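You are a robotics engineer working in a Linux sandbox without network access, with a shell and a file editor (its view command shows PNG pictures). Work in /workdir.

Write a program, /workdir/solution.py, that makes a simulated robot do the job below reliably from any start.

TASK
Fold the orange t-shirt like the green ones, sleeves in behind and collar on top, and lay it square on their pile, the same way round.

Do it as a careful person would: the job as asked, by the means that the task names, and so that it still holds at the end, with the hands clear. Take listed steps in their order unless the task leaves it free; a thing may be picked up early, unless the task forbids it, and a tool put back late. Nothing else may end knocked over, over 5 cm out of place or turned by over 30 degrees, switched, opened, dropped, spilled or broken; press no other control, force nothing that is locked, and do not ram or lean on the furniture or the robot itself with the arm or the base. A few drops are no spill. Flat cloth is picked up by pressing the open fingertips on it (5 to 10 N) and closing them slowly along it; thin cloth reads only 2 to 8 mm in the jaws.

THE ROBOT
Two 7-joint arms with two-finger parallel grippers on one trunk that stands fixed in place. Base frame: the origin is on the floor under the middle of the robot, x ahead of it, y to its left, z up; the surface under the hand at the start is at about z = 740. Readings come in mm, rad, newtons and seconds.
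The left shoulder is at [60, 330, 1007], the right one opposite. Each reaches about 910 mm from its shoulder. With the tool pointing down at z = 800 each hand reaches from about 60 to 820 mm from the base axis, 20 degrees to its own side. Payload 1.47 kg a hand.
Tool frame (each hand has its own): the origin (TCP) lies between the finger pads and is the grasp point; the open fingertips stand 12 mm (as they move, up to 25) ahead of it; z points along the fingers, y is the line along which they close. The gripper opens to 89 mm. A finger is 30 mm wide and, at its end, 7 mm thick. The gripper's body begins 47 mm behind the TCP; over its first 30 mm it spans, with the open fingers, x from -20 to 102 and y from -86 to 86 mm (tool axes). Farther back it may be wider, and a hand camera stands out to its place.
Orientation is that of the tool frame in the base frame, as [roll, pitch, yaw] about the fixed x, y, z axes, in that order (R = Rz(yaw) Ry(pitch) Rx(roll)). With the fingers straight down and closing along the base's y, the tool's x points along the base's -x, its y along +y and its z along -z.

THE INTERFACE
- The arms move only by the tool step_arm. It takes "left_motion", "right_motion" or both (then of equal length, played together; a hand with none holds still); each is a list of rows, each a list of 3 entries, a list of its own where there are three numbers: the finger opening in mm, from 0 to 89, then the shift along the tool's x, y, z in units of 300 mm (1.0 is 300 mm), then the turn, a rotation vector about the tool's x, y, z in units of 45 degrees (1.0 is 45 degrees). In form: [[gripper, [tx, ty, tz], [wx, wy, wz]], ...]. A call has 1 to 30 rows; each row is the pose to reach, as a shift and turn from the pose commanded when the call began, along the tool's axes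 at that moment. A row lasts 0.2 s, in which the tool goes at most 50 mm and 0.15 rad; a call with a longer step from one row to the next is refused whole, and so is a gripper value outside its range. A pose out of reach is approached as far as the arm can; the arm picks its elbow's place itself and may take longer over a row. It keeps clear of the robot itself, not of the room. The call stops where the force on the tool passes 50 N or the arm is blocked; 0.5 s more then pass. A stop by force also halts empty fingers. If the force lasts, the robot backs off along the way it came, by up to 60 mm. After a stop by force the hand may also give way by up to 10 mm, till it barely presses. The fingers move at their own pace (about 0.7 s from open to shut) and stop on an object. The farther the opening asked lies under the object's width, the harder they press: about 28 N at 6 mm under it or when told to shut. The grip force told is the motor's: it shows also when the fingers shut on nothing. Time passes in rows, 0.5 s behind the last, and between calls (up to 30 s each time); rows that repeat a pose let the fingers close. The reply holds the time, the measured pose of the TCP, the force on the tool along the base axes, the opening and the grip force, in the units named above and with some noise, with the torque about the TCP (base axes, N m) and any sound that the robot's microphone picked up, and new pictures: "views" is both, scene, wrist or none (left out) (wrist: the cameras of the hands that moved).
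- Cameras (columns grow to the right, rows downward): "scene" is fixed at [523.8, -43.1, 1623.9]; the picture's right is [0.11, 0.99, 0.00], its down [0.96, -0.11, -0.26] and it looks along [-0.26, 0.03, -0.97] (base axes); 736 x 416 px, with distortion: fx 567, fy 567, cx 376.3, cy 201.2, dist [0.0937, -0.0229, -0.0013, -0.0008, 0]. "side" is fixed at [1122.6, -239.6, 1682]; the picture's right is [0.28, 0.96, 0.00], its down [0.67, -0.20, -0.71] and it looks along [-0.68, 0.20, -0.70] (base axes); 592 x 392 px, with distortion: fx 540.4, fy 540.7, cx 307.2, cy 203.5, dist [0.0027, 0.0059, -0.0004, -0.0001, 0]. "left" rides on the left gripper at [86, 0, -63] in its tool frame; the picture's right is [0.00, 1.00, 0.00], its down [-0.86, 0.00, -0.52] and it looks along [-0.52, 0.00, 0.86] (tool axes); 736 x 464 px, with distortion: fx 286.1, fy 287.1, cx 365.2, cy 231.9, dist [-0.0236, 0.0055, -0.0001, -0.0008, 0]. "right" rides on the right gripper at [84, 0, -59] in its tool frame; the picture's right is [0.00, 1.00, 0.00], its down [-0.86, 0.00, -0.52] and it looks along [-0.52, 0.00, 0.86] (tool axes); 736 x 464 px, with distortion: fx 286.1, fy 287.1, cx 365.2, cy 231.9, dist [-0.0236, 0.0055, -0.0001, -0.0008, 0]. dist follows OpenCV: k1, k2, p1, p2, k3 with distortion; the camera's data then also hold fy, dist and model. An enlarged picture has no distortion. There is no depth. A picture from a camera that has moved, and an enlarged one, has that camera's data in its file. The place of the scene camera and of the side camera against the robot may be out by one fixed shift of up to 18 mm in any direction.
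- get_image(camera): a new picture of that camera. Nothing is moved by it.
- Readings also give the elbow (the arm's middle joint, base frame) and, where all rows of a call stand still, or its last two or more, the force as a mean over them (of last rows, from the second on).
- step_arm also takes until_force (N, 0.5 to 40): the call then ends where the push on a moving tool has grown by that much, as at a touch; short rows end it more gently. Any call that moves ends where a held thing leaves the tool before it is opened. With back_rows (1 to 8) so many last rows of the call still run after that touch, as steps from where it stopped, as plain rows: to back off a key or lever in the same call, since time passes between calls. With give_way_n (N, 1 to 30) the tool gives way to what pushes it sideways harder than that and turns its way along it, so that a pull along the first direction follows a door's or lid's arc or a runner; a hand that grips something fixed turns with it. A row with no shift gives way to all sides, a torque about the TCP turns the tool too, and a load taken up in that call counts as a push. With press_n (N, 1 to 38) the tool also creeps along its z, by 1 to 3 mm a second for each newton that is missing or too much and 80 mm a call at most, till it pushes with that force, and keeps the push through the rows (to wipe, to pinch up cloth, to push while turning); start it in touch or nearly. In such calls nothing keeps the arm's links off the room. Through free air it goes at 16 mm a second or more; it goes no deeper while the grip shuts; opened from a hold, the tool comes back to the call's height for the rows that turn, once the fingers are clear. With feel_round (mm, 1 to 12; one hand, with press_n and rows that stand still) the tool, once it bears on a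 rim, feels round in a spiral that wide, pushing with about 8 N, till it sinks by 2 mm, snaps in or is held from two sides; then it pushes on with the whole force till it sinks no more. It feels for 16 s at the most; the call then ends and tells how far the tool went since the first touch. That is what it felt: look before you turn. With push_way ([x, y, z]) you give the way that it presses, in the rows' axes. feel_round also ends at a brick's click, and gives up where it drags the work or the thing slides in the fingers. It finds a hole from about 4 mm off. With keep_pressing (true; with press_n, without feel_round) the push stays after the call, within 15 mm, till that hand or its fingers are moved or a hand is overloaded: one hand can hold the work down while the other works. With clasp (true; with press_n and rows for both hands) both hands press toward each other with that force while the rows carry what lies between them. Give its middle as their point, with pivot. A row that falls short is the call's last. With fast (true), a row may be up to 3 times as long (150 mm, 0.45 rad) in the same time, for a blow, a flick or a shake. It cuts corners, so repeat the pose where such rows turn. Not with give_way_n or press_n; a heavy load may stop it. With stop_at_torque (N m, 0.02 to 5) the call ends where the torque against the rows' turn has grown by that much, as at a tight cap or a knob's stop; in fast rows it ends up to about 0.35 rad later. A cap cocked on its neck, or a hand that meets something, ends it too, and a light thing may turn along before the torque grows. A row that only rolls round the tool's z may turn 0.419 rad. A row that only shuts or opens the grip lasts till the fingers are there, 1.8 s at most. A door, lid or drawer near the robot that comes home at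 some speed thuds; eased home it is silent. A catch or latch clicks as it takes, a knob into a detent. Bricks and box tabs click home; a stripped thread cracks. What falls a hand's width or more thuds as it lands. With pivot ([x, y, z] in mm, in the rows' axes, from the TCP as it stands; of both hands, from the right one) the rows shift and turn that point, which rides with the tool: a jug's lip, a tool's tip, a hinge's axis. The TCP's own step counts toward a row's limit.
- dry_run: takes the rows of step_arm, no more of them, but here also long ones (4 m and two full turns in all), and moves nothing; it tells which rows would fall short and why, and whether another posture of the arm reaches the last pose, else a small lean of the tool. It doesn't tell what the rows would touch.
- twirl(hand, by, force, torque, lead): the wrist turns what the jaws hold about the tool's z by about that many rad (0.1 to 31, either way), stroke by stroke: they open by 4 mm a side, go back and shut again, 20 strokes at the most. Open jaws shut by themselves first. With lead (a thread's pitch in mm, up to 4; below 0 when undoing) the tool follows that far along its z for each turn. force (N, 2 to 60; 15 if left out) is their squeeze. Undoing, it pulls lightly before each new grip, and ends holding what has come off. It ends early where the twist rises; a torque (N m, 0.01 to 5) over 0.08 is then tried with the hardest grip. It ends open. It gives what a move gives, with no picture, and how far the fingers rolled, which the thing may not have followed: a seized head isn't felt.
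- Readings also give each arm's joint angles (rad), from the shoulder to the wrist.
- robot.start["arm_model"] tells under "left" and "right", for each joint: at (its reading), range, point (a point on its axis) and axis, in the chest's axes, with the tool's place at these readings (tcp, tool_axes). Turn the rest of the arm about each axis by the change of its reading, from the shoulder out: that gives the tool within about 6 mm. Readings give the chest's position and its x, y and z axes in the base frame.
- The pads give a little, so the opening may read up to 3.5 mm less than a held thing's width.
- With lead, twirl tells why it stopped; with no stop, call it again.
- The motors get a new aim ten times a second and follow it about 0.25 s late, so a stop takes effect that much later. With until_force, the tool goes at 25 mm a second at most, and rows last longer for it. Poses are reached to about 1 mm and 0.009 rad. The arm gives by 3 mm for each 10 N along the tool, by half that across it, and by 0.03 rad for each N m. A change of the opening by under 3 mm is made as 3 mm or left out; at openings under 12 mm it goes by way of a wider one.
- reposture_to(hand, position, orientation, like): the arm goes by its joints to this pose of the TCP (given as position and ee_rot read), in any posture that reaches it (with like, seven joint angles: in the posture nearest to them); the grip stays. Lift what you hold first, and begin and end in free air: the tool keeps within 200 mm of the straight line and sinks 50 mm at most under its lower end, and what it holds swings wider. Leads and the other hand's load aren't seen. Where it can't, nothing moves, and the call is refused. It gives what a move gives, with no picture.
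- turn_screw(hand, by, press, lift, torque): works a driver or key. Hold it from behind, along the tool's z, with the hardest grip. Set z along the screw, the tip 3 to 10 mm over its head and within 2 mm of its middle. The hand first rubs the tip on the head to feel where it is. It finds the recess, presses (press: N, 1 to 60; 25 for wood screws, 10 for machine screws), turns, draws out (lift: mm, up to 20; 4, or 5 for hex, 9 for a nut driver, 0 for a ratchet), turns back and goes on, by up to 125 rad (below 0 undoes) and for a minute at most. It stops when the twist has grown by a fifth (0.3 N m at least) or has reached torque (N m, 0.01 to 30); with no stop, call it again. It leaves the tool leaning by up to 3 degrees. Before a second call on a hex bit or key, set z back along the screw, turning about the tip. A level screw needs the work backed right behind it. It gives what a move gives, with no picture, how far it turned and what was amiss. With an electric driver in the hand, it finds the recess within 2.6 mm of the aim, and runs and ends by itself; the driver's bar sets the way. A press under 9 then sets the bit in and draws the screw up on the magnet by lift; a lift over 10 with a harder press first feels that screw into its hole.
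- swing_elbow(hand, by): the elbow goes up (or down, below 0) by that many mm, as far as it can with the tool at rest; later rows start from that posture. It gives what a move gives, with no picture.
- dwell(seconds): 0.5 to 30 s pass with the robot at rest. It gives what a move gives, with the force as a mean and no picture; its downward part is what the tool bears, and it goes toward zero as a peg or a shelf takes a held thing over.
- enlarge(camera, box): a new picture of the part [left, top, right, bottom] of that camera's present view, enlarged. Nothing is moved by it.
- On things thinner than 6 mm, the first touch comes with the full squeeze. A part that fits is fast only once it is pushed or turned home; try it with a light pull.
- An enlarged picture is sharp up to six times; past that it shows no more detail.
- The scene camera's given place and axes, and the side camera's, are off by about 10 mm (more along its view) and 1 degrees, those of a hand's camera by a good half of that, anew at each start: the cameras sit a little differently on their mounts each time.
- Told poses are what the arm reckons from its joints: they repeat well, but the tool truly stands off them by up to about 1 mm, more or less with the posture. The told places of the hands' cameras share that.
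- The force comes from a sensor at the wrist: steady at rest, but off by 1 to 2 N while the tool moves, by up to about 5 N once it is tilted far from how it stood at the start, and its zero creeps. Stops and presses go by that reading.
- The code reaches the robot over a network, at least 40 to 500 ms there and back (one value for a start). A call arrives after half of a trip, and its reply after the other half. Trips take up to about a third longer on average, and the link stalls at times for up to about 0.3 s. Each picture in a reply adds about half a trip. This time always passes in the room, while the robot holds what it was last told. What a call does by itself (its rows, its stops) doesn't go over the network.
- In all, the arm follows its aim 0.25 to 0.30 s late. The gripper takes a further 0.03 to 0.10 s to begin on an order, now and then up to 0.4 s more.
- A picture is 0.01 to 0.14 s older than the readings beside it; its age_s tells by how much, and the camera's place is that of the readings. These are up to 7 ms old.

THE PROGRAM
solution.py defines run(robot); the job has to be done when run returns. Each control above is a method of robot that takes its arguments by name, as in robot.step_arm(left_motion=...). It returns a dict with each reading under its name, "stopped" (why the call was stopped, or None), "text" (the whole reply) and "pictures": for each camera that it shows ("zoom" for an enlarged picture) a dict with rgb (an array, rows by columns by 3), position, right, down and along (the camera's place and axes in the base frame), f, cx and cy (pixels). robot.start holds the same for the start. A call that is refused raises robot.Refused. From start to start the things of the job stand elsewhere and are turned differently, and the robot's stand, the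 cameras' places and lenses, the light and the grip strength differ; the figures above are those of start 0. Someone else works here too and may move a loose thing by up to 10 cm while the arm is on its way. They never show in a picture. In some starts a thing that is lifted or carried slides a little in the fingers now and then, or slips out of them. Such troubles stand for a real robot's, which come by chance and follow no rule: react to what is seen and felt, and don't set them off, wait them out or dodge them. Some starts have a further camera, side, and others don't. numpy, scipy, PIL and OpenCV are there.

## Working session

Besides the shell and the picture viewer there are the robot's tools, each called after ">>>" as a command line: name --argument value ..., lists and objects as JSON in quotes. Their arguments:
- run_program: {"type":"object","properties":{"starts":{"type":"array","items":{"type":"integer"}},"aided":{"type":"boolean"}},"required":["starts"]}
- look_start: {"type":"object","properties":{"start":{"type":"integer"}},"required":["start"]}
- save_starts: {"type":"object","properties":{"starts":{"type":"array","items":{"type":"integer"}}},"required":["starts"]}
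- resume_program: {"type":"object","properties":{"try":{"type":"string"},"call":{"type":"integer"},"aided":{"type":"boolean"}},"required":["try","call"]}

Start 0 reads:
clock: 0.0
left_position: [425.2, 181.6, 1062.5]
left_ee_rot: [3.141, 0.0, 3.14]
left_contact_force: [0.0, 0.0, 0.0]
left_wrist_torque: [0.0, 0.0, 0.0]
left_gripper_width: 88.8
left_gripper_force: 0.0
left_joint angles: [0.681, -0.298, -0.253, 2.061, -0.075, 1.37, -2.688]
left_elbow: [39.0, 364.0, 1302.1]
right_position: [592.8, -268.3, 980.2]
right_ee_rot: [3.141, 0.0, -3.14]
right_contact_force: [0.0, 0.0, 0.0]
right_wrist_torque: [0.0, 0.0, 0.0]
right_gripper_width: 88.8
right_gripper_force: 0.0
right_joint angles: [-0.974, 0.705, 1.456, 1.693, -0.712, 1.403, -2.553]
right_elbow: [212.1, -461.9, 1225.9]
chest position: [-0.1, 0.0, 1007.0]
chest axes: [[1.0, 0.0004, 0.0], [-0.0004, 1.0, 0.0], [0.0, 0.0, 1.0]]
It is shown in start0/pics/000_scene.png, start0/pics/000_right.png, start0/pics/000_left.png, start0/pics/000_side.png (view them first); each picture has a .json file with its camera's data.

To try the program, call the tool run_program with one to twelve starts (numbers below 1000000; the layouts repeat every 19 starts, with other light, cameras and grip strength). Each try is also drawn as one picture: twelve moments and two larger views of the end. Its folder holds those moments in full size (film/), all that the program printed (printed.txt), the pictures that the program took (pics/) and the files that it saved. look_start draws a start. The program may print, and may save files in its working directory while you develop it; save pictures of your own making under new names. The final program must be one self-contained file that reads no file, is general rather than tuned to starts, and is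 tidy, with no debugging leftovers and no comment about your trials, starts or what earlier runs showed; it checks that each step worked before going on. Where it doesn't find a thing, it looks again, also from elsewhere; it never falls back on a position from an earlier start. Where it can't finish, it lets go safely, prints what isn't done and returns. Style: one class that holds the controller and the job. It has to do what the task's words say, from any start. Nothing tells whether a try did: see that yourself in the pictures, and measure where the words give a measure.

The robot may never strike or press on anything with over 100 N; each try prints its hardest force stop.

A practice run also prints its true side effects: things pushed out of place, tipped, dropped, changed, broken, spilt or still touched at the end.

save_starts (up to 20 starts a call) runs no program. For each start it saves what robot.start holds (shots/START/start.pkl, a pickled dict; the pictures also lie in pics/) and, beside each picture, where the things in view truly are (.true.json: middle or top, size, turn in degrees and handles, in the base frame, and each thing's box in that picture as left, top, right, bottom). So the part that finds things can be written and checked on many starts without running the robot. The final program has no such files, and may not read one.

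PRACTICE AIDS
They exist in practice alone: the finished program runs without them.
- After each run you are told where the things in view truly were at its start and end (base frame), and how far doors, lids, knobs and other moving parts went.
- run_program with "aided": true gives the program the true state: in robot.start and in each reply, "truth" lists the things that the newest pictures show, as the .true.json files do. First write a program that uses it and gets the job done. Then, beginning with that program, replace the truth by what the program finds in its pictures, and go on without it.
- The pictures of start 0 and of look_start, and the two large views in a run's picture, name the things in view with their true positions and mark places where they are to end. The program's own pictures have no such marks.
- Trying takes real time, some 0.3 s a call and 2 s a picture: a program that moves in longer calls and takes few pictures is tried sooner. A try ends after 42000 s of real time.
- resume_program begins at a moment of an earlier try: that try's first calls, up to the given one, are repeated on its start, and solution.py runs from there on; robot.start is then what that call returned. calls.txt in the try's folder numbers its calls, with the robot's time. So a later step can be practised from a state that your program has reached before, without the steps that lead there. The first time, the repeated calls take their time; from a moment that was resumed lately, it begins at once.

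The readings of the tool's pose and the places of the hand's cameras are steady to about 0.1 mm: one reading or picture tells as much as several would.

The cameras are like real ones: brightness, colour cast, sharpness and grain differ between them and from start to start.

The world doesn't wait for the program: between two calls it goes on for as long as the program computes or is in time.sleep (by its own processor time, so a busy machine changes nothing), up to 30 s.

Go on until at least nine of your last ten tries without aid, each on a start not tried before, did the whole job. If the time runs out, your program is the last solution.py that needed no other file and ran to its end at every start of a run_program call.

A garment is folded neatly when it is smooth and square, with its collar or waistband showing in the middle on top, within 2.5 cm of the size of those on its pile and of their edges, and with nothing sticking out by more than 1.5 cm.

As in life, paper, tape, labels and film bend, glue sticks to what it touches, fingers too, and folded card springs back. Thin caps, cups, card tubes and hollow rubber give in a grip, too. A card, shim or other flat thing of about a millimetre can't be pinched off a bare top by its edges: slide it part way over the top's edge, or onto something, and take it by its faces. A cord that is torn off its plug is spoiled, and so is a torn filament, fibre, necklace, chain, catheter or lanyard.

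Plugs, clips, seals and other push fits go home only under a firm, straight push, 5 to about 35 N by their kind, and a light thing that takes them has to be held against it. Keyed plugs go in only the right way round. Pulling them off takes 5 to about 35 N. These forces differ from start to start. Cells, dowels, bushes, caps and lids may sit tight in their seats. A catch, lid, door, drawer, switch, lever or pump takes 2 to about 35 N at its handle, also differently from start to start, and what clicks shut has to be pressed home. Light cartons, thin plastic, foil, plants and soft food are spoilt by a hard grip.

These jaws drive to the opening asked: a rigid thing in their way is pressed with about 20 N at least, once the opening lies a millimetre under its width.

```bash
cd /workdir; ls -laR . | head -50; cat start0/pics/*.json; nproc; free -g; python3 -c "import cv2, scipy, numpy; print(cv2.__version__, scipy.__version__, numpy.__version__)"
```

```text
.:
total 16
drwxr-xr-x  4 agent agent 4096 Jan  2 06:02 .
drwxr-xr-x 22 root  root  4096 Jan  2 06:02 ..
drwxr-xr-x  2 agent agent 4096 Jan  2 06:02 pics
drwxr-xr-x  3 agent agent 4096 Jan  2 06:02 start0

./pics:
total 8
drwxr-xr-x 2 agent agent 4096 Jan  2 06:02 .
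drwxr-xr-x 4 agent agent 4096 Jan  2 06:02 ..

./start0:
total 12
drwxr-xr-x 3 agent agent 4096 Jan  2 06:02 .
drwxr-xr-x 4 agent agent 4096 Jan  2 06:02 ..
drwxr-xr-x 2 agent agent 4096 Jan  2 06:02 pics

./start0/pics:
total 1476
drwxr-xr-x 2 agent agent   4096 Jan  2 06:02 .
drwxr-xr-x 3 agent agent   4096 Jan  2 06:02 ..
-rw-r--r-- 1 agent agent    271 Jan  1  1970 000_left.json
-rw-r--r-- 1 agent agent 373998 Jan  1  1970 000_left.png
-rw-r--r-- 1 agent agent    273 Jan  1  1970 000_right.json
-rw-r--r-- 1 agent agent 369563 Jan  1  1970 000_right.png
-rw-r--r-- 1 agent agent    273 Jan  1  1970 000_scene.json
-rw-r--r-- 1 agent agent 374345 Jan  1  1970 000_scene.png
-rw-r--r-- 1 agent agent    276 Jan  1  1970 000_side.json
-rw-r--r-- 1 agent agent 357294 Jan  1  1970 000_side.png
{"position": [338.5, 181.4, 1125.5], "right": [0.0015, 1.0, 0.0012], "down": [0.856, -0.0019, 0.5169], "along": [0.5169, 0.0002, -0.856], "f": 286.1, "cx": 365.2, "cy": 231.9, "fy": 287.1, "dist": [-0.0236, 0.0055, -0.0001, -0.0008, 0], "model": "radial", "age_s": 0.042}{"position": [510.0, -269.2, 1040.3], "right": [-0.001, 1.0, 0.0004], "down": [0.8561, 0.0006, 0.5167], "along": [0.5167, 0.0008, -0.8561], "f": 286.1, "cx": 365.2, "cy": 231.9, "fy": 287.1, "dist": [-0.0236, 0.0055, -0.0001, -0.0008, 0], "model": "radial", "age_s": 0.054}{"position": [523.8, -43.1, 1623.9], "right": [0.1119, 0.9937, 0.0], "down": [0.96, -0.1081, -0.2583], "along": [-0.2567, 0.0289, -0.9661], "f": 567.0, "cx": 376.3, "cy": 201.2, "fy": 567.0, "dist": [0.0937, -0.0229, -0.0013, -0.0008, 0], "model": "radial", "age_s": 0.116}{"position": [1122.6, -239.6, 1682.0], "right": [0.2831, 0.9591, 0.0], "down": [0.6738, -0.1989, -0.7116], "along": [-0.6825, 0.2015, -0.7026], "f": 540.4, "cx": 307.2, "cy": 203.5, "fy":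 540.7, "dist": [0.0027, 0.0059, -0.0004, -0.0001, 0], "model": "radial", "age_s": 0.086}2
               total        used        free      shared  buff/cache   available
Mem:               3           0           3           0           0           3
Swap:              0           0           0
4.12.0 1.16.1 2.3.5
```

View /workdir/start0/pics/000_scene.png

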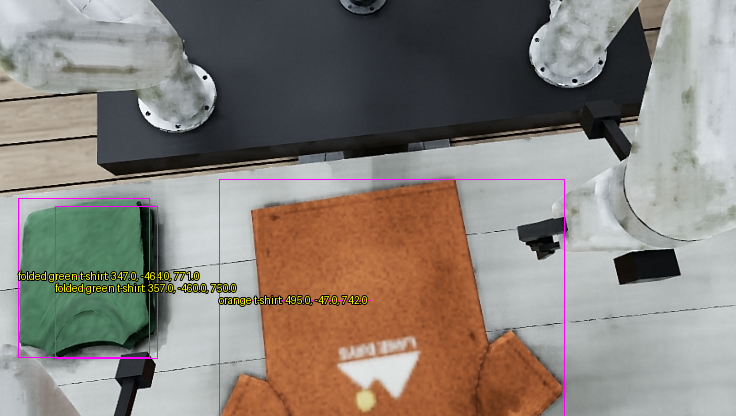

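View /workdir/start0/pics/000_side.png

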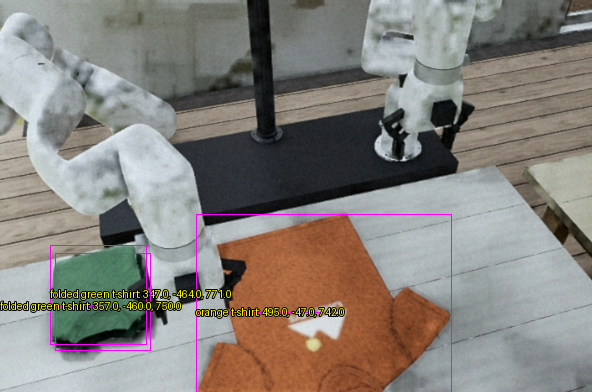

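View /workdir/start0/pics/000_left.png

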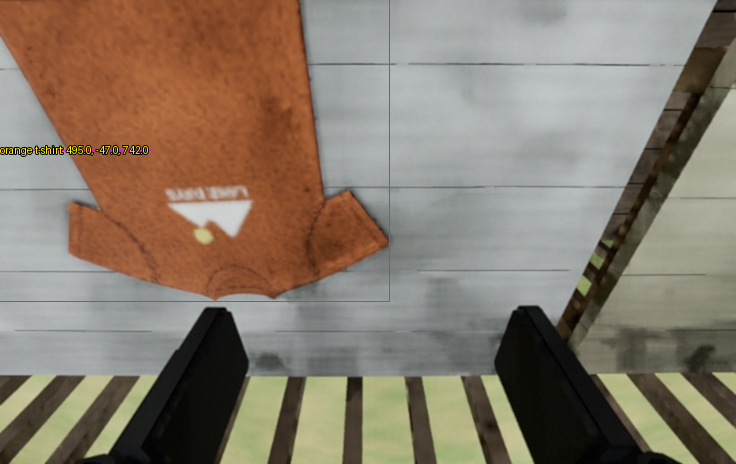

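View /workdir/start0/pics/000_right.png

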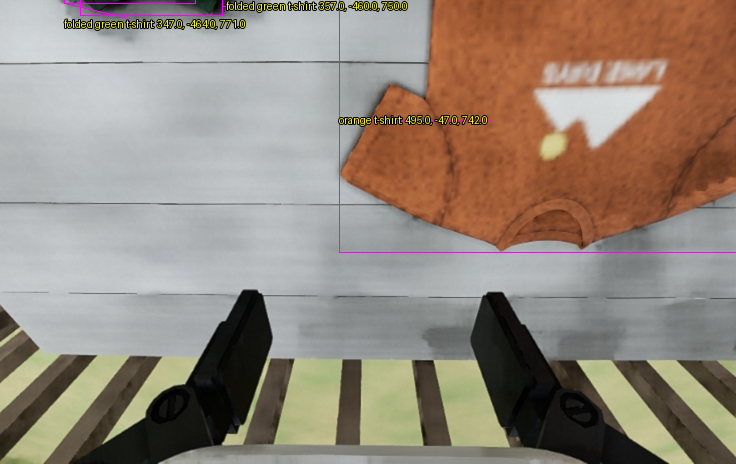

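>>> save_starts --starts '[0,1,2,3,4,5,6,7,8,9,10,11,12,13,14,15,16,17,18]'

```text
shots/0: start.pkl, pics/000_scene.true.json, pics/000_right.true.json, pics/000_left.true.json, pics/000_side.true.json
shots/1: start.pkl, pics/000_scene.true.json, pics/000_right.true.json, pics/000_left.true.json, pics/000_side.true.json
shots/2: start.pkl, pics/000_scene.true.json, pics/000_right.true.json, pics/000_left.true.json, pics/000_side.true.json
shots/3: start.pkl, pics/000_scene.true.json, pics/000_right.true.json, pics/000_left.true.json, pics/000_side.true.json
shots/4: start.pkl, pics/000_scene.true.json, pics/000_right.true.json, pics/000_left.true.json, pics/000_side.true.json
shots/5: start.pkl, pics/000_scene.true.json, pics/000_right.true.json, pics/000_left.true.json, pics/000_side.true.json
shots/6: start.pkl, pics/000_scene.true.json, pics/000_right.true.json, pics/000_left.true.json, pics/000_side.true.json
shots/7: start.pkl, pics/000_scene.true.json, pics/000_right.true.json, pics/000_left.true.json, pics/000_side.true.json
shots/8: start.pkl, pics/000_scene.true.json, pics/000_right.true.json, pics/000_left.true.json, pics/000_side.true.json
shots/9: start.pkl, pics/000_scene.true.json, pics/000_right.true.json, pics/000_left.true.json, pics/000_side.true.json
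shots/10: start.pkl, pics/000_scene.true.json, pics/000_right.true.json, pics/000_left.true.json, pics/000_side.true.json
shots/11: start.pkl, pics/000_scene.true.json, pics/000_right.true.json, pics/000_left.true.json, pics/000_side.true.json
shots/12: start.pkl, pics/000_scene.true.json, pics/000_right.true.json, pics/000_left.true.json, pics/000_side.true.json
shots/13: start.pkl, pics/000_scene.true.json, pics/000_right.true.json, pics/000_left.true.json, pics/000_side.true.json
shots/14: start.pkl, pics/000_scene.true.json, pics/000_right.true.json, pics/000_left.true.json, pics/000_side.true.json
shots/15: start.pkl, pics/000_scene.true.json, pics/000_right.true.json, pics/000_left.true.json, pics/000_side.true.json
shots/16: start.pkl, pics/000_scene.true.json, pics/000_right.true.json, pics/000_left.true.json, pics/000_side.true.json
shots/17: start.pkl, pics/000_scene.true.json, pics/000_right.true.json, pics/000_left.true.json, pics/000_side.true.json
shots/18: start.pkl, pics/000_scene.true.json, pics/000_right.true.json, pics/000_left.true.json, pics/000_side.true.json
```

```bash
cd /workdir; ls shots/0 shots/0/pics; cat shots/0/pics/000_scene.true.json; echo; python3 -c "
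import pickle
s=pickle.load(open('shots/0/start.pkl','rb'))
for k,v in s.items():
    if k=='pictures':
        for c,p in v.items(): print(c,{a:(b if a!='rgb' else b.shape) for a,b in p.items()})
    else: print(k,':',v)
"
```

```text
shots/0:
pics
start.pkl

shots/0/pics:
000_left.json
000_left.png
000_left.true.json
000_right.json
000_right.png
000_right.true.json
000_scene.json
000_scene.png
000_scene.true.json
000_side.json
000_side.png
000_side.true.json
{"time_s": 0.0, "things": [{"name": "orange t-shirt", "centre": [495.0, -47.0, 742.0], "corners": [[257.0, 111.0, 742.0], [270.0, -222.0, 742.0], [620.0, -294.0, 743.0], [600.0, 210.0, 743.0]], "top_z": 748.0, "own_corners": [[257.0, 111.0, 742.0], [270.0, -222.0, 742.0], [620.0, -294.0, 743.0], [600.0, 210.0, 743.0]], "lies_open": 1.0, "neck": [698.0, -39.0, 742.0], "box": [219, 179, 564, 420]}, {"name": "folded green t-shirt", "centre": [347.0, -464.0, 771.0], "size": [189.0, 229.0, 21.0], "yaw": -89.0, "tilt": 0, "foot_top_z": [761.0, 782.0], "box": [18, 198, 149, 357]}, {"name": "folded green t-shirt", "centre": [357.0, -460.0, 750.0], "size": [189.0, 229.0, 21.0], "yaw": -92.0, "tilt": 0, "foot_top_z": [738.0, 762.0], "box": [55, 206, 157, 358]}]}
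stopped : None
text : clock: 0.0
left_position: [425.2, 181.6, 1062.5]
left_ee_rot: [3.141, 0.0, 3.14]
left_contact_force: [0.0, 0.0, 0.0]
left_wrist_torque: [0.0, 0.0, 0.0]
left_gripper_width: 88.8
left_gripper_force: 0.0
left_joint angles: [0.681, -0.298, -0.253, 2.061, -0.075, 1.37, -2.688]
left_elbow: [39.0, 364.0, 1302.1]
right_position: [592.8, -268.3, 980.2]
right_ee_rot: [3.141, 0.0, -3.14]
right_contact_force: [0.0, 0.0, 0.0]
right_wrist_torque: [0.0, 0.0, 0.0]
right_gripper_width: 88.8
right_gripper_force: 0.0
right_joint angles: [-0.974, 0.705, 1.456, 1.693, -0.712, 1.403, -2.553]
right_elbow: [212.1, -461.9, 1225.9]
chest position: [-0.1, 0.0, 1007.0]
chest axes: [[1.0, 0.0004, 0.0], [-0.0004, 1.0, 0.0], [0.0, 0.0, 1.0]]
clock : 0.0
left_position : [425.2, 181.6, 1062.5]
left_ee_rot : [3.141, 0.0, 3.14]
left_contact_force : [0.0, 0.0, 0.0]
left_wrist_torque : [0.0, 0.0, 0.0]
left_gripper_width : 88.8
left_gripper_force : 0.0
left_joint angles : [0.681, -0.298, -0.253, 2.061, -0.075, 1.37, -2.688]
left_elbow : [39.0, 364.0, 1302.1]
right_position : [592.8, -268.3, 980.2]
right_ee_rot : [3.141, 0.0, -3.14]
right_contact_force : [0.0, 0.0, 0.0]
right_wrist_torque : [0.0, 0.0, 0.0]
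right_gripper_width : 88.8
right_gripper_force : 0.0
right_joint angles : [-0.974, 0.705, 1.456, 1.693, -0.712, 1.403, -2.553]
right_elbow : [212.1, -461.9, 1225.9]
chest position : [-0.1, 0.0, 1007.0]
chest axes : [[1.0, 0.0004, 0.0], [-0.0004, 1.0, 0.0], [0.0, 0.0, 1.0]]
scene {'position': array([ 523.8,  -43.1, 1623.9]), 'right': array([0.1119, 0.9937, 0.    ]), 'down': array([ 0.96  , -0.1081, -0.2583]), 'along': array([-0.2567,  0.0289, -0.9661]), 'f': 567.0, 'cx': 376.3, 'cy': 201.2, 'fy': 567.0, 'dist': array([ 0.0937, -0.0229, -0.0013, -0.0008,  0.    ]), 'model': 'radial', 'age_s': 0.116, 'rgb': (416, 736, 3)}
right {'position': array([ 510. , -269.2, 1040.3]), 'right': array([-1.e-03,  1.e+00,  4.e-04]), 'down': array([8.561e-01, 6.000e-04, 5.167e-01]), 'along': array([ 5.167e-01,  8.000e-04, -8.561e-01]), 'f': 286.1, 'cx': 365.2, 'cy': 231.9, 'fy': 287.1, 'dist': array([-0.0236,  0.0055, -0.0001, -0.0008,  0.    ]), 'model': 'radial', 'age_s': 0.054, 'rgb': (464, 736, 3)}
left {'position': array([ 338.5,  181.4, 1125.5]), 'right': array([0.0015, 1.    , 0.0012]), 'down': array([ 0.856 , -0.0019,  0.5169]), 'along': array([ 5.169e-01,  2.000e-04, -8.560e-01]), 'f': 286.1, 'cx': 365.2, 'cy': 231.9, 'fy': 287.1, 'dist': array([-0.0236,  0.0055, -0.0001, -0.0008,  0.    ]), 'model': 'radial', 'age_s': 0.042, 'rgb': (464, 736, 3)}
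side {'position': array([1122.6, -239.6, 1682. ]), 'right': array([0.2831, 0.9591, 0.    ]), 'down': array([ 0.6738, -0.1989, -0.7116]), 'along': array([-0.6825,  0.2015, -0.7026]), 'f': 540.4, 'cx': 307.2, 'cy': 203.5, 'fy': 540.7, 'dist': array([ 0.0027,  0.0059, -0.0004, -0.0001,  0.    ]), 'model': 'radial', 'age_s': 0.086, 'rgb': (392, 592, 3)}
arm_model : {'left': {'at': [0.68138, -0.29828, -0.25237, 2.06193, -0.07522, 1.36956, -2.68851], 'range': [[-3.05433, 3.05433], [-2.02458, 2.05949], [-3.05433, 3.05433], [-0.05236, 3.15905], [-3.05433, 3.05433], [-1.65806, 3.10669], [-3.05433, 3.05433]], 'point': [[60.0, 330.0, 0.0], [60.0, 330.0, 0.0], [-6.9, 384.2, 280.1], [39.1, 363.8, 295.0], [357.0, 214.9, 302.3], [357.0, 214.9, 302.3], [425.3, 181.5, 205.3]], 'axis': [[0.0, 0.0, -1.0], [0.6298, 0.7768, 0.0], [0.2283, -0.1851, -0.9558], [0.4245, 0.9025, -0.0734], [-0.8803, 0.4303, 0.1998], [0.4392, 0.8984, 0.0003], [-0.0002, -0.0002, 1.0]], 'slides': [False, False, False, False, False, False, False], 'tcp': [425.4, 181.5, 55.5], 'tool_axes': [[-1.0, 0.0016, -0.0002], [0.0016, 1.0, 0.0002], [0.0002, 0.0002, -1.0]]}, 'right': {'at': [-0.97459, 0.70476, 1.45578, 1.69349, -0.71175, 1.40342, -2.55377], 'range': [[-3.05433, 3.05433], [-2.02458, 2.05949], [-3.05433, 3.05433], [-0.05236, 3.15905], [-3.05433, 3.05433], [-1.65806, 3.10669], [-3.05433, 3.05433]], 'point': [[60.0, -330.0, 0.0], [60.0, -330.0, 0.0], [166.6, -487.1, 223.2], [212.3, -461.6, 219.3], [529.4, -310.8, 220.0], [529.4, -310.8, 220.0], [592.6, -268.6, 123.0]], 'axis': [[0.0, 0.0, 1.0], [0.8275, 0.5614, 0.0], [0.3637, -0.5361, 0.7617], [-0.3299, 0.6906, 0.6436], [0.8201, 0.5474, -0.167], [-0.5552, 0.8317, -0.0005], [0.0, -0.0007, -1.0]], 'slides': [False, False, False, False, False, False, False], 'tcp': [592.6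, -268.7, -26.8], 'tool_axes': [[-1.0, -0.0009, 0.0], [-0.0009, 1.0, -0.0007], [0.0, -0.0007, -1.0]]}}
```

```bash
cd /workdir; mkdir -p viz; cat > mont.py <<'E'
import pickle,json,cv2,numpy as np
for cam in ['scene','side']:
    ims=[]
    for i in range(19):
        s=pickle.load(open(f'shots/{i}/start.pkl','rb'))
        im=s['pictures'][cam]['rgb'][...,::-1].copy()
        im=cv2.resize(im,(480,290));cv2.putText(im,str(i),(5,25),0,0.9,(0,255,255),2)
        ims.append(im)
    ims.append(np.zeros_like(ims[0]))
    cv2.imwrite(f'viz/m_{cam}.png',np.vstack([np.hstack(ims[r*4:r*4+4]) for r in range(5)]))
for i in range(19):
    s=pickle.load(open(f'shots/{i}/start.pkl','rb'))
    seen={}
    for cam in s['pictures']:
        t=json.load(open(f'shots/{i}/pics/000_{cam}.true.json'))
        for o in (t if isinstance(t,list) else t.get('things',[])):
            seen[str({k:v for k,v in o.items() if k!='box'})]=1
    print(i,s['left_position'],s['right_position'],s['pictures']['scene']['position'])
    for k in seen: print('   ',k)
E
python3 mont.py
```

```text
0 [425.2, 181.6, 1062.5] [592.8, -268.3, 980.2] [ 523.8  -43.1 1623.9]
    {'name': 'orange t-shirt', 'centre': [495.0, -47.0, 742.0], 'corners': [[257.0, 111.0, 742.0], [270.0, -222.0, 742.0], [620.0, -294.0, 743.0], [600.0, 210.0, 743.0]], 'top_z': 748.0, 'own_corners': [[257.0, 111.0, 742.0], [270.0, -222.0, 742.0], [620.0, -294.0, 743.0], [600.0, 210.0, 743.0]], 'lies_open': 1.0, 'neck': [698.0, -39.0, 742.0]}
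    {'name': 'folded green t-shirt', 'centre': [347.0, -464.0, 771.0], 'size': [189.0, 229.0, 21.0], 'yaw': -89.0, 'tilt': 0, 'foot_top_z': [761.0, 782.0]}
    {'name': 'folded green t-shirt', 'centre': [357.0, -460.0, 750.0], 'size': [189.0, 229.0, 21.0], 'yaw': -92.0, 'tilt': 0, 'foot_top_z': [738.0, 762.0]}
1 [376.5, 269.3, 1082.1] [434.2, -159.9, 1057.3] [ 585.7   15.4 1577.7]
    {'name': 'orange t-shirt', 'centre': [507.0, 124.0, 742.0], 'corners': [[257.0, 261.0, 742.0], [297.0, -69.0, 742.0], [651.0, -113.0, 743.0], [589.0, 388.0, 743.0]], 'top_z': 751.0, 'own_corners': [[257.0, 261.0, 742.0], [297.0, -69.0, 742.0], [651.0, -113.0, 743.0], [589.0, 388.0, 743.0]], 'lies_open': 1.0, 'neck': [708.0, 149.0, 742.0]}
    {'name': 'folded green t-shirt', 'centre': [430.0, -374.0, 771.0], 'size': [189.0, 229.0, 21.0], 'yaw': -109.0, 'tilt': 0, 'foot_top_z': [761.0, 782.0]}
    {'name': 'folded green t-shirt', 'centre': [439.0, -372.0, 750.0], 'size': [189.0, 229.0, 21.0], 'yaw': -111.0, 'tilt': 0, 'foot_top_z': [738.0, 762.0]}
2 [427.5, 178.6, 1078.3] [418.7, -196.5, 1046.3] [ 195.8  -38.4 1572.4]
    {'name': 'orange t-shirt', 'centre': [498.0, 31.0, 742.0], 'corners': [[250.0, -111.0, 742.0], [586.0, -232.0, 743.0], [638.0, 270.0, 743.0], [285.0, 220.0, 742.0]], 'top_z': 748.0, 'own_corners': [[285.0, 220.0, 742.0], [250.0, -111.0, 742.0], [586.0, -232.0, 743.0], [638.0, 270.0, 743.0]], 'lies_open': 1.0, 'neck': [700.0, 9.0, 742.0]}
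    {'name': 'folded green t-shirt', 'centre': [386.0, -438.0, 771.0], 'size': [189.0, 229.0, 21.0], 'yaw': -79.0, 'tilt': 0, 'foot_top_z': [761.0, 782.0]}
    {'name': 'folded green t-shirt', 'centre': [397.0, -426.0, 750.0], 'size': [189.0, 229.0, 21.0], 'yaw': -81.0, 'tilt': 0, 'foot_top_z': [738.0, 762.0]}
3 [516.3, 155.4, 978.2] [427.7, -176.4, 1041.1] [ 135.6  -43.9 1521.1]
    {'name': 'orange t-shirt', 'centre': [460.0, -63.0, 742.0], 'corners': [[222.0, 94.0, 742.0], [236.0, -239.0, 742.0], [586.0, -310.0, 743.0], [564.0, 195.0, 743.0]], 'top_z': 749.0, 'own_corners': [[222.0, 94.0, 742.0], [236.0, -239.0, 742.0], [586.0, -310.0, 743.0], [564.0, 195.0, 743.0]], 'lies_open': 1.0, 'neck': [663.0, -54.0, 742.0]}
    {'name': 'folded green t-shirt', 'centre': [417.0, -433.0, 771.0], 'size': [189.0, 229.0, 21.0], 'yaw': -109.0, 'tilt': 0, 'foot_top_z': [761.0, 782.0]}
    {'name': 'folded green t-shirt', 'centre': [426.0, -431.0, 750.0], 'size': [189.0, 229.0, 21.0], 'yaw': -112.0, 'tilt': 0, 'foot_top_z': [738.0, 762.0]}
4 [437.3, 151.3, 1007.6] [431.2, -169.7, 1009.4] [ 119.4   47.8 1508.6]
    {'name': 'orange t-shirt', 'centre': [478.0, 26.0, 742.0], 'corners': [[229.0, 164.0, 742.0], [268.0, -167.0, 742.0], [622.0, -211.0, 743.0], [562.0, 290.0, 742.0]], 'top_z': 748.0, 'own_corners': [[229.0, 164.0, 742.0], [268.0, -167.0, 742.0], [622.0, -211.0, 743.0], [562.0, 290.0, 742.0]], 'lies_open': 1.0, 'neck': [680.0, 50.0, 742.0]}
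    {'name': 'folded green t-shirt', 'centre': [405.0, -422.0, 771.0], 'size': [189.0, 229.0, 21.0], 'yaw': -104.0, 'tilt': 0, 'foot_top_z': [761.0, 782.0]}
    {'name': 'folded green t-shirt', 'centre': [414.0, -422.0, 750.0], 'size': [189.0, 229.0, 21.0], 'yaw': -106.0, 'tilt': 0, 'foot_top_z': [738.0, 762.0]}
5 [446.2, 123.7, 1056.0] [580.3, -261.9, 974.6] [ 572.4  -64.8 1582.8]
    {'name': 'orange t-shirt', 'centre': [469.0, 1.0, 742.0], 'corners': [[222.0, 143.0, 742.0], [256.0, -188.0, 742.0], [609.0, -239.0, 743.0], [558.0, 263.0, 743.0]], 'top_z': 748.0, 'own_corners': [[222.0, 143.0, 742.0], [256.0, -188.0, 742.0], [609.0, -239.0, 743.0], [558.0, 263.0, 743.0]], 'lies_open': 1.0, 'neck': [671.0, 21.0, 742.0]}
    {'name': 'folded green t-shirt', 'centre': [442.0, -404.0, 771.0], 'size': [189.0, 229.0, 21.0], 'yaw': -104.0, 'tilt': 0, 'foot_top_z': [761.0, 782.0]}
    {'name': 'folded green t-shirt', 'centre': [452.0, -405.0, 750.0], 'size': [189.0, 229.0, 21.0], 'yaw': -107.0, 'tilt': 0, 'foot_top_z': [738.0, 762.0]}
6 [422.4, 189.7, 1043.2] [396.6, -239.3, 1081.8] [ 212.1   27.1 1593.8]
    {'name': 'orange t-shirt', 'centre': [481.0, 5.0, 742.0], 'corners': [[224.0, 129.0, 742.0], [282.0, -199.0, 742.0], [638.0, -223.0, 743.0], [549.0, 274.0, 743.0]], 'top_z': 749.0, 'own_corners': [[224.0, 129.0, 742.0], [282.0, -199.0, 742.0], [638.0, -223.0, 743.0], [549.0, 274.0, 743.0]], 'lies_open': 1.0, 'neck': [681.0, 41.0, 742.0]}
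    {'name': 'folded green t-shirt', 'centre': [376.0, -467.0, 771.0], 'size': [189.0, 229.0, 21.0], 'yaw': -87.0, 'tilt': 0, 'foot_top_z': [761.0, 782.0]}
    {'name': 'folded green t-shirt', 'centre': [387.0, -461.0, 750.0], 'size': [189.0, 229.0, 21.0], 'yaw': -90.0, 'tilt': 0, 'foot_top_z': [738.0, 762.0]}
7 [571.4, 329.8, 1023.6] [429.8, -172.2, 1009.5] [ 163.3  161.5 1616.8]
    {'name': 'orange t-shirt', 'centre': [470.0, 42.0, 742.0], 'corners': [[230.0, 196.0, 742.0], [248.0, -137.0, 742.0], [598.0, -204.0, 743.0], [571.0, 300.0, 743.0]], 'top_z': 748.0, 'own_corners': [[230.0, 196.0, 742.0], [248.0, -137.0, 742.0], [598.0, -204.0, 743.0], [571.0, 300.0, 743.0]], 'lies_open': 1.0, 'neck': [673.0, 52.0, 742.0]}
    {'name': 'folded green t-shirt', 'centre': [387.0, -375.0, 771.0], 'size': [189.0, 229.0, 21.0], 'yaw': -80.0, 'tilt': 0, 'foot_top_z': [761.0, 782.0]}
    {'name': 'folded green t-shirt', 'centre': [398.0, -363.0, 750.0], 'size': [189.0, 229.0, 21.0], 'yaw': -83.0, 'tilt': 0, 'foot_top_z': [738.0, 762.0]}
8 [582.2, 317.2, 1003.5] [444.6, -129.3, 1057.9] [ 202.5  -99.8 1579.3]
    {'name': 'orange t-shirt', 'centre': [453.0, 33.0, 742.0], 'corners': [[205.0, 174.0, 742.0], [241.0, -157.0, 742.0], [594.0, -206.0, 743.0], [540.0, 296.0, 743.0]], 'top_z': 749.0, 'own_corners': [[205.0, 174.0, 742.0], [241.0, -157.0, 742.0], [594.0, -206.0, 743.0], [540.0, 296.0, 743.0]], 'lies_open': 1.0, 'neck': [655.0, 54.0, 742.0]}
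    {'name': 'folded green t-shirt', 'centre': [445.0, -378.0, 771.0], 'size': [189.0, 229.0, 21.0], 'yaw': -116.0, 'tilt': 0, 'foot_top_z': [761.0, 782.0]}
    {'name': 'folded green t-shirt', 'centre': [454.0, -373.0, 750.0], 'size': [189.0, 229.0, 21.0], 'yaw': -119.0, 'tilt': 0, 'foot_top_z': [738.0, 762.0]}
9 [369.6, 278.3, 1081.1] [507.9, -25.8, 1074.9] [ 450.6  106.3 1588.7]
    {'name': 'orange t-shirt', 'centre': [483.0, 164.0, 742.0], 'corners': [[240.0, 313.0, 742.0], [264.0, -19.0, 742.0], [616.0, -80.0, 743.0], [579.0, 424.0, 743.0]], 'top_z': 748.0, 'own_corners': [[240.0, 313.0, 742.0], [264.0, -19.0, 742.0], [616.0, -80.0, 743.0], [579.0, 424.0, 743.0]], 'lies_open': 1.0, 'neck': [685.0, 179.0, 742.0]}
    {'name': 'folded green t-shirt', 'centre': [433.0, -343.0, 771.0], 'size': [189.0, 229.0, 21.0], 'yaw': -109.0, 'tilt': 0, 'foot_top_z': [761.0, 782.0]}
10 [552.9, 328.6, 983.5] [443.8, -131.7, 1028.2] [ 104.6  103.7 1567.4]
    {'name': 'orange t-shirt', 'centre': [505.0, 73.0, 742.0], 'corners': [[278.0, 245.0, 742.0], [269.0, -87.0, 742.0], [613.0, -182.0, 743.0], [626.0, 322.0, 743.0]], 'top_z': 748.0, 'own_corners': [[278.0, 245.0, 742.0], [269.0, -87.0, 742.0], [613.0, -182.0, 743.0], [626.0, 322.0, 743.0]], 'lies_open': 1.0, 'neck': [708.0, 68.0, 742.0]}
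    {'name': 'folded green t-shirt', 'centre': [344.0, -434.0, 771.0], 'size': [189.0, 229.0, 21.0], 'yaw': -91.0, 'tilt': 0, 'foot_top_z': [761.0, 782.0]}
    {'name': 'folded green t-shirt', 'centre': [354.0, -432.0, 750.0], 'size': [189.0, 229.0, 21.0], 'yaw': -93.0, 'tilt': 0, 'foot_top_z': [738.0, 762.0]}
11 [442.5, 135.4, 1015.7] [406.0, -221.2, 1053.5] [ 453.6   82.3 1546.7]
    {'name': 'orange t-shirt', 'centre': [482.0, 44.0, 742.0], 'corners': [[236.0, -101.0, 742.0], [574.0, -218.0, 743.0], [619.0, 285.0, 743.0], [267.0, 230.0, 742.0]], 'top_z': 748.0, 'own_corners': [[267.0, 230.0, 742.0], [236.0, -101.0, 742.0], [574.0, -218.0, 743.0], [619.0, 285.0, 743.0]], 'lies_open': 1.0, 'neck': [684.0, 25.0, 742.0]}
    {'name': 'folded green t-shirt', 'centre': [400.0, -414.0, 771.0], 'size': [189.0, 229.0, 21.0], 'yaw': -116.0, 'tilt': 0, 'foot_top_z': [761.0, 782.0]}
    {'name': 'folded green t-shirt', 'centre': [408.0, -409.0, 750.0], 'size': [189.0, 229.0, 21.0], 'yaw': -118.0, 'tilt': 0, 'foot_top_z': [738.0, 762.0]}
12 [421.6, 343.4, 1033.6] [552.1, -74.7, 1028.4] [ 605.6  202.2 1584.1]
    {'name': 'orange t-shirt', 'centre': [518.0, 140.0, 742.0], 'corners': [[251.0, 240.0, 742.0], [338.0, -82.0, 742.0], [694.0, -74.0, 743.0], [562.0, 413.0, 743.0]], 'top_z': 749.0, 'own_corners': [[251.0, 240.0, 742.0], [338.0, -82.0, 742.0], [694.0, -74.0, 743.0], [562.0, 413.0, 743.0]], 'lies_open': 1.0, 'neck': [714.0, 193.0, 742.0]}
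    {'name': 'folded green t-shirt', 'centre': [383.0, -262.0, 771.0], 'size': [189.0, 229.0, 21.0], 'yaw': -101.0, 'tilt': 0, 'foot_top_z': [761.0, 782.0]}
    {'name': 'folded green t-shirt', 'centre': [393.0, -264.0, 750.0], 'size': [189.0, 229.0, 21.0], 'yaw': -104.0, 'tilt': 0, 'foot_top_z': [738.0, 762.0]}
13 [396.1, 239.7, 1076.3] [443.3, -133.1, 992.5] [ 652.6   98.2 1530.1]
    {'name': 'orange t-shirt', 'centre': [549.0, 81.0, 742.0], 'corners': [[299.0, 217.0, 742.0], [340.0, -113.0, 742.0], [693.0, -155.0, 742.0], [632.0, 345.0, 743.0]], 'top_z': 748.0, 'own_corners': [[299.0, 217.0, 742.0], [340.0, -113.0, 742.0], [693.0, -155.0, 742.0], [632.0, 345.0, 743.0]], 'lies_open': 1.0, 'neck': [750.0, 106.0, 742.0]}
    {'name': 'folded green t-shirt', 'centre': [542.0, -356.0, 771.0], 'size': [189.0, 229.0, 21.0], 'yaw': -73.0, 'tilt': 0, 'foot_top_z': [761.0, 782.0]}
    {'name': 'folded green t-shirt', 'centre': [552.0, -345.0, 750.0], 'size': [189.0, 229.0, 21.0], 'yaw': -76.0, 'tilt': 0, 'foot_top_z': [738.0, 762.0]}
14 [428.0, 175.8, 1060.8] [482.0, -230.7, 1006.9] [ 107.6  -74.6 1547.2]
    {'name': 'orange t-shirt', 'centre': [491.0, 65.0, 742.0], 'corners': [[232.0, 185.0, 742.0], [295.0, -142.0, 742.0], [651.0, -161.0, 743.0], [556.0, 334.0, 743.0]], 'top_z': 748.0, 'own_corners': [[232.0, 185.0, 742.0], [295.0, -142.0, 742.0], [651.0, -161.0, 743.0], [556.0, 334.0, 743.0]], 'lies_open': 1.0, 'neck': [690.0, 103.0, 742.0]}
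    {'name': 'folded green t-shirt', 'centre': [403.0, -360.0, 771.0], 'size': [189.0, 229.0, 21.0], 'yaw': -101.0, 'tilt': 0, 'foot_top_z': [761.0, 782.0]}
    {'name': 'folded green t-shirt', 'centre': [413.0, -362.0, 750.0], 'size': [189.0, 229.0, 21.0], 'yaw': -103.0, 'tilt': 0, 'foot_top_z': [738.0, 762.0]}
15 [429.4, 172.2, 1035.9] [430.4, -169.2, 1036.3] [ 236.2   59.2 1548.1]
    {'name': 'orange t-shirt', 'centre': [472.0, -11.0, 742.0], 'corners': [[225.0, 131.0, 742.0], [259.0, -200.0, 742.0], [612.0, -251.0, 743.0], [561.0, 251.0, 743.0]], 'top_z': 748.0, 'own_corners': [[225.0, 131.0, 742.0], [259.0, -200.0, 742.0], [612.0, -251.0, 743.0], [561.0, 251.0, 743.0]], 'lies_open': 1.0, 'neck': [674.0, 9.0, 742.0]}
    {'name': 'folded green t-shirt', 'centre': [418.0, -399.0, 771.0], 'size': [189.0, 229.0, 21.0], 'yaw': -54.0, 'tilt': 0, 'foot_top_z': [761.0, 782.0]}
    {'name': 'folded green t-shirt', 'centre': [422.0, -393.0, 750.0], 'size': [189.0, 229.0, 21.0], 'yaw': -57.0, 'tilt': 0, 'foot_top_z': [738.0, 762.0]}
16 [449.4, 110.1, 1055.9] [520.3, -320.1, 998.9] [ 170.5  -85.2 1579.7]
    {'name': 'orange t-shirt', 'centre': [491.0, -56.0, 742.0], 'corners': [[243.0, 84.0, 742.0], [279.0, -247.0, 742.0], [633.0, -295.0, 743.0], [577.0, 207.0, 743.0]], 'top_z': 748.0, 'own_corners': [[243.0, 84.0, 742.0], [279.0, -247.0, 742.0], [633.0, -295.0, 743.0], [577.0, 207.0, 743.0]], 'lies_open': 1.0, 'neck': [693.0, -34.0, 742.0]}
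    {'name': 'folded green t-shirt', 'centre': [375.0, -366.0, 771.0], 'size': [189.0, 229.0, 21.0], 'yaw': -90.0, 'tilt': 0, 'foot_top_z': [761.0, 782.0]}
    {'name': 'folded green t-shirt', 'centre': [385.0, -363.0, 750.0], 'size': [189.0, 229.0, 21.0], 'yaw': -93.0, 'tilt': 0, 'foot_top_z': [738.0, 762.0]}
17 [433.0, 164.1, 1064.6] [568.6, -298.4, 1017.0] [ 177.3  -50.2 1607.7]
    {'name': 'orange t-shirt', 'centre': [495.0, 31.0, 742.0], 'corners': [[247.0, -109.0, 742.0], [582.0, -232.0, 743.0], [636.0, 270.0, 743.0], [283.0, 222.0, 742.0]], 'top_z': 748.0, 'own_corners': [[283.0, 222.0, 742.0], [247.0, -109.0, 742.0], [582.0, -232.0, 743.0], [636.0, 270.0, 743.0]], 'lies_open': 1.0, 'neck': [697.0, 9.0, 742.0]}
    {'name': 'folded green t-shirt', 'centre': [392.0, -405.0, 771.0], 'size': [189.0, 229.0, 21.0], 'yaw': -79.0, 'tilt': 0, 'foot_top_z': [761.0, 782.0]}
    {'name': 'folded green t-shirt', 'centre': [402.0, -393.0, 750.0], 'size': [189.0, 229.0, 21.0], 'yaw': -82.0, 'tilt': 0, 'foot_top_z': [738.0, 762.0]}
18 [417.5, 201.1, 1033.2] [442.8, -135.7, 1041.6] [ 279.6   91.1 1557.7]
    {'name': 'orange t-shirt', 'centre': [482.0, 45.0, 742.0], 'corners': [[253.0, 214.0, 742.0], [249.0, -119.0, 742.0], [594.0, -209.0, 743.0], [600.0, 296.0, 743.0]], 'top_z': 748.0, 'own_corners': [[253.0, 214.0, 742.0], [249.0, -119.0, 742.0], [594.0, -209.0, 743.0], [600.0, 296.0, 743.0]], 'lies_open': 1.0, 'neck': [685.0, 42.0, 742.0]}
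    {'name': 'folded green t-shirt', 'centre': [401.0, -374.0, 771.0], 'size': [189.0, 229.0, 21.0], 'yaw': -99.0, 'tilt': 0, 'foot_top_z': [761.0, 782.0]}
    {'name': 'folded green t-shirt', 'centre': [411.0, -377.0, 750.0], 'size': [189.0, 229.0, 21.0], 'yaw': -102.0, 'tilt': 0, 'foot_top_z': [738.0, 762.0]}
```

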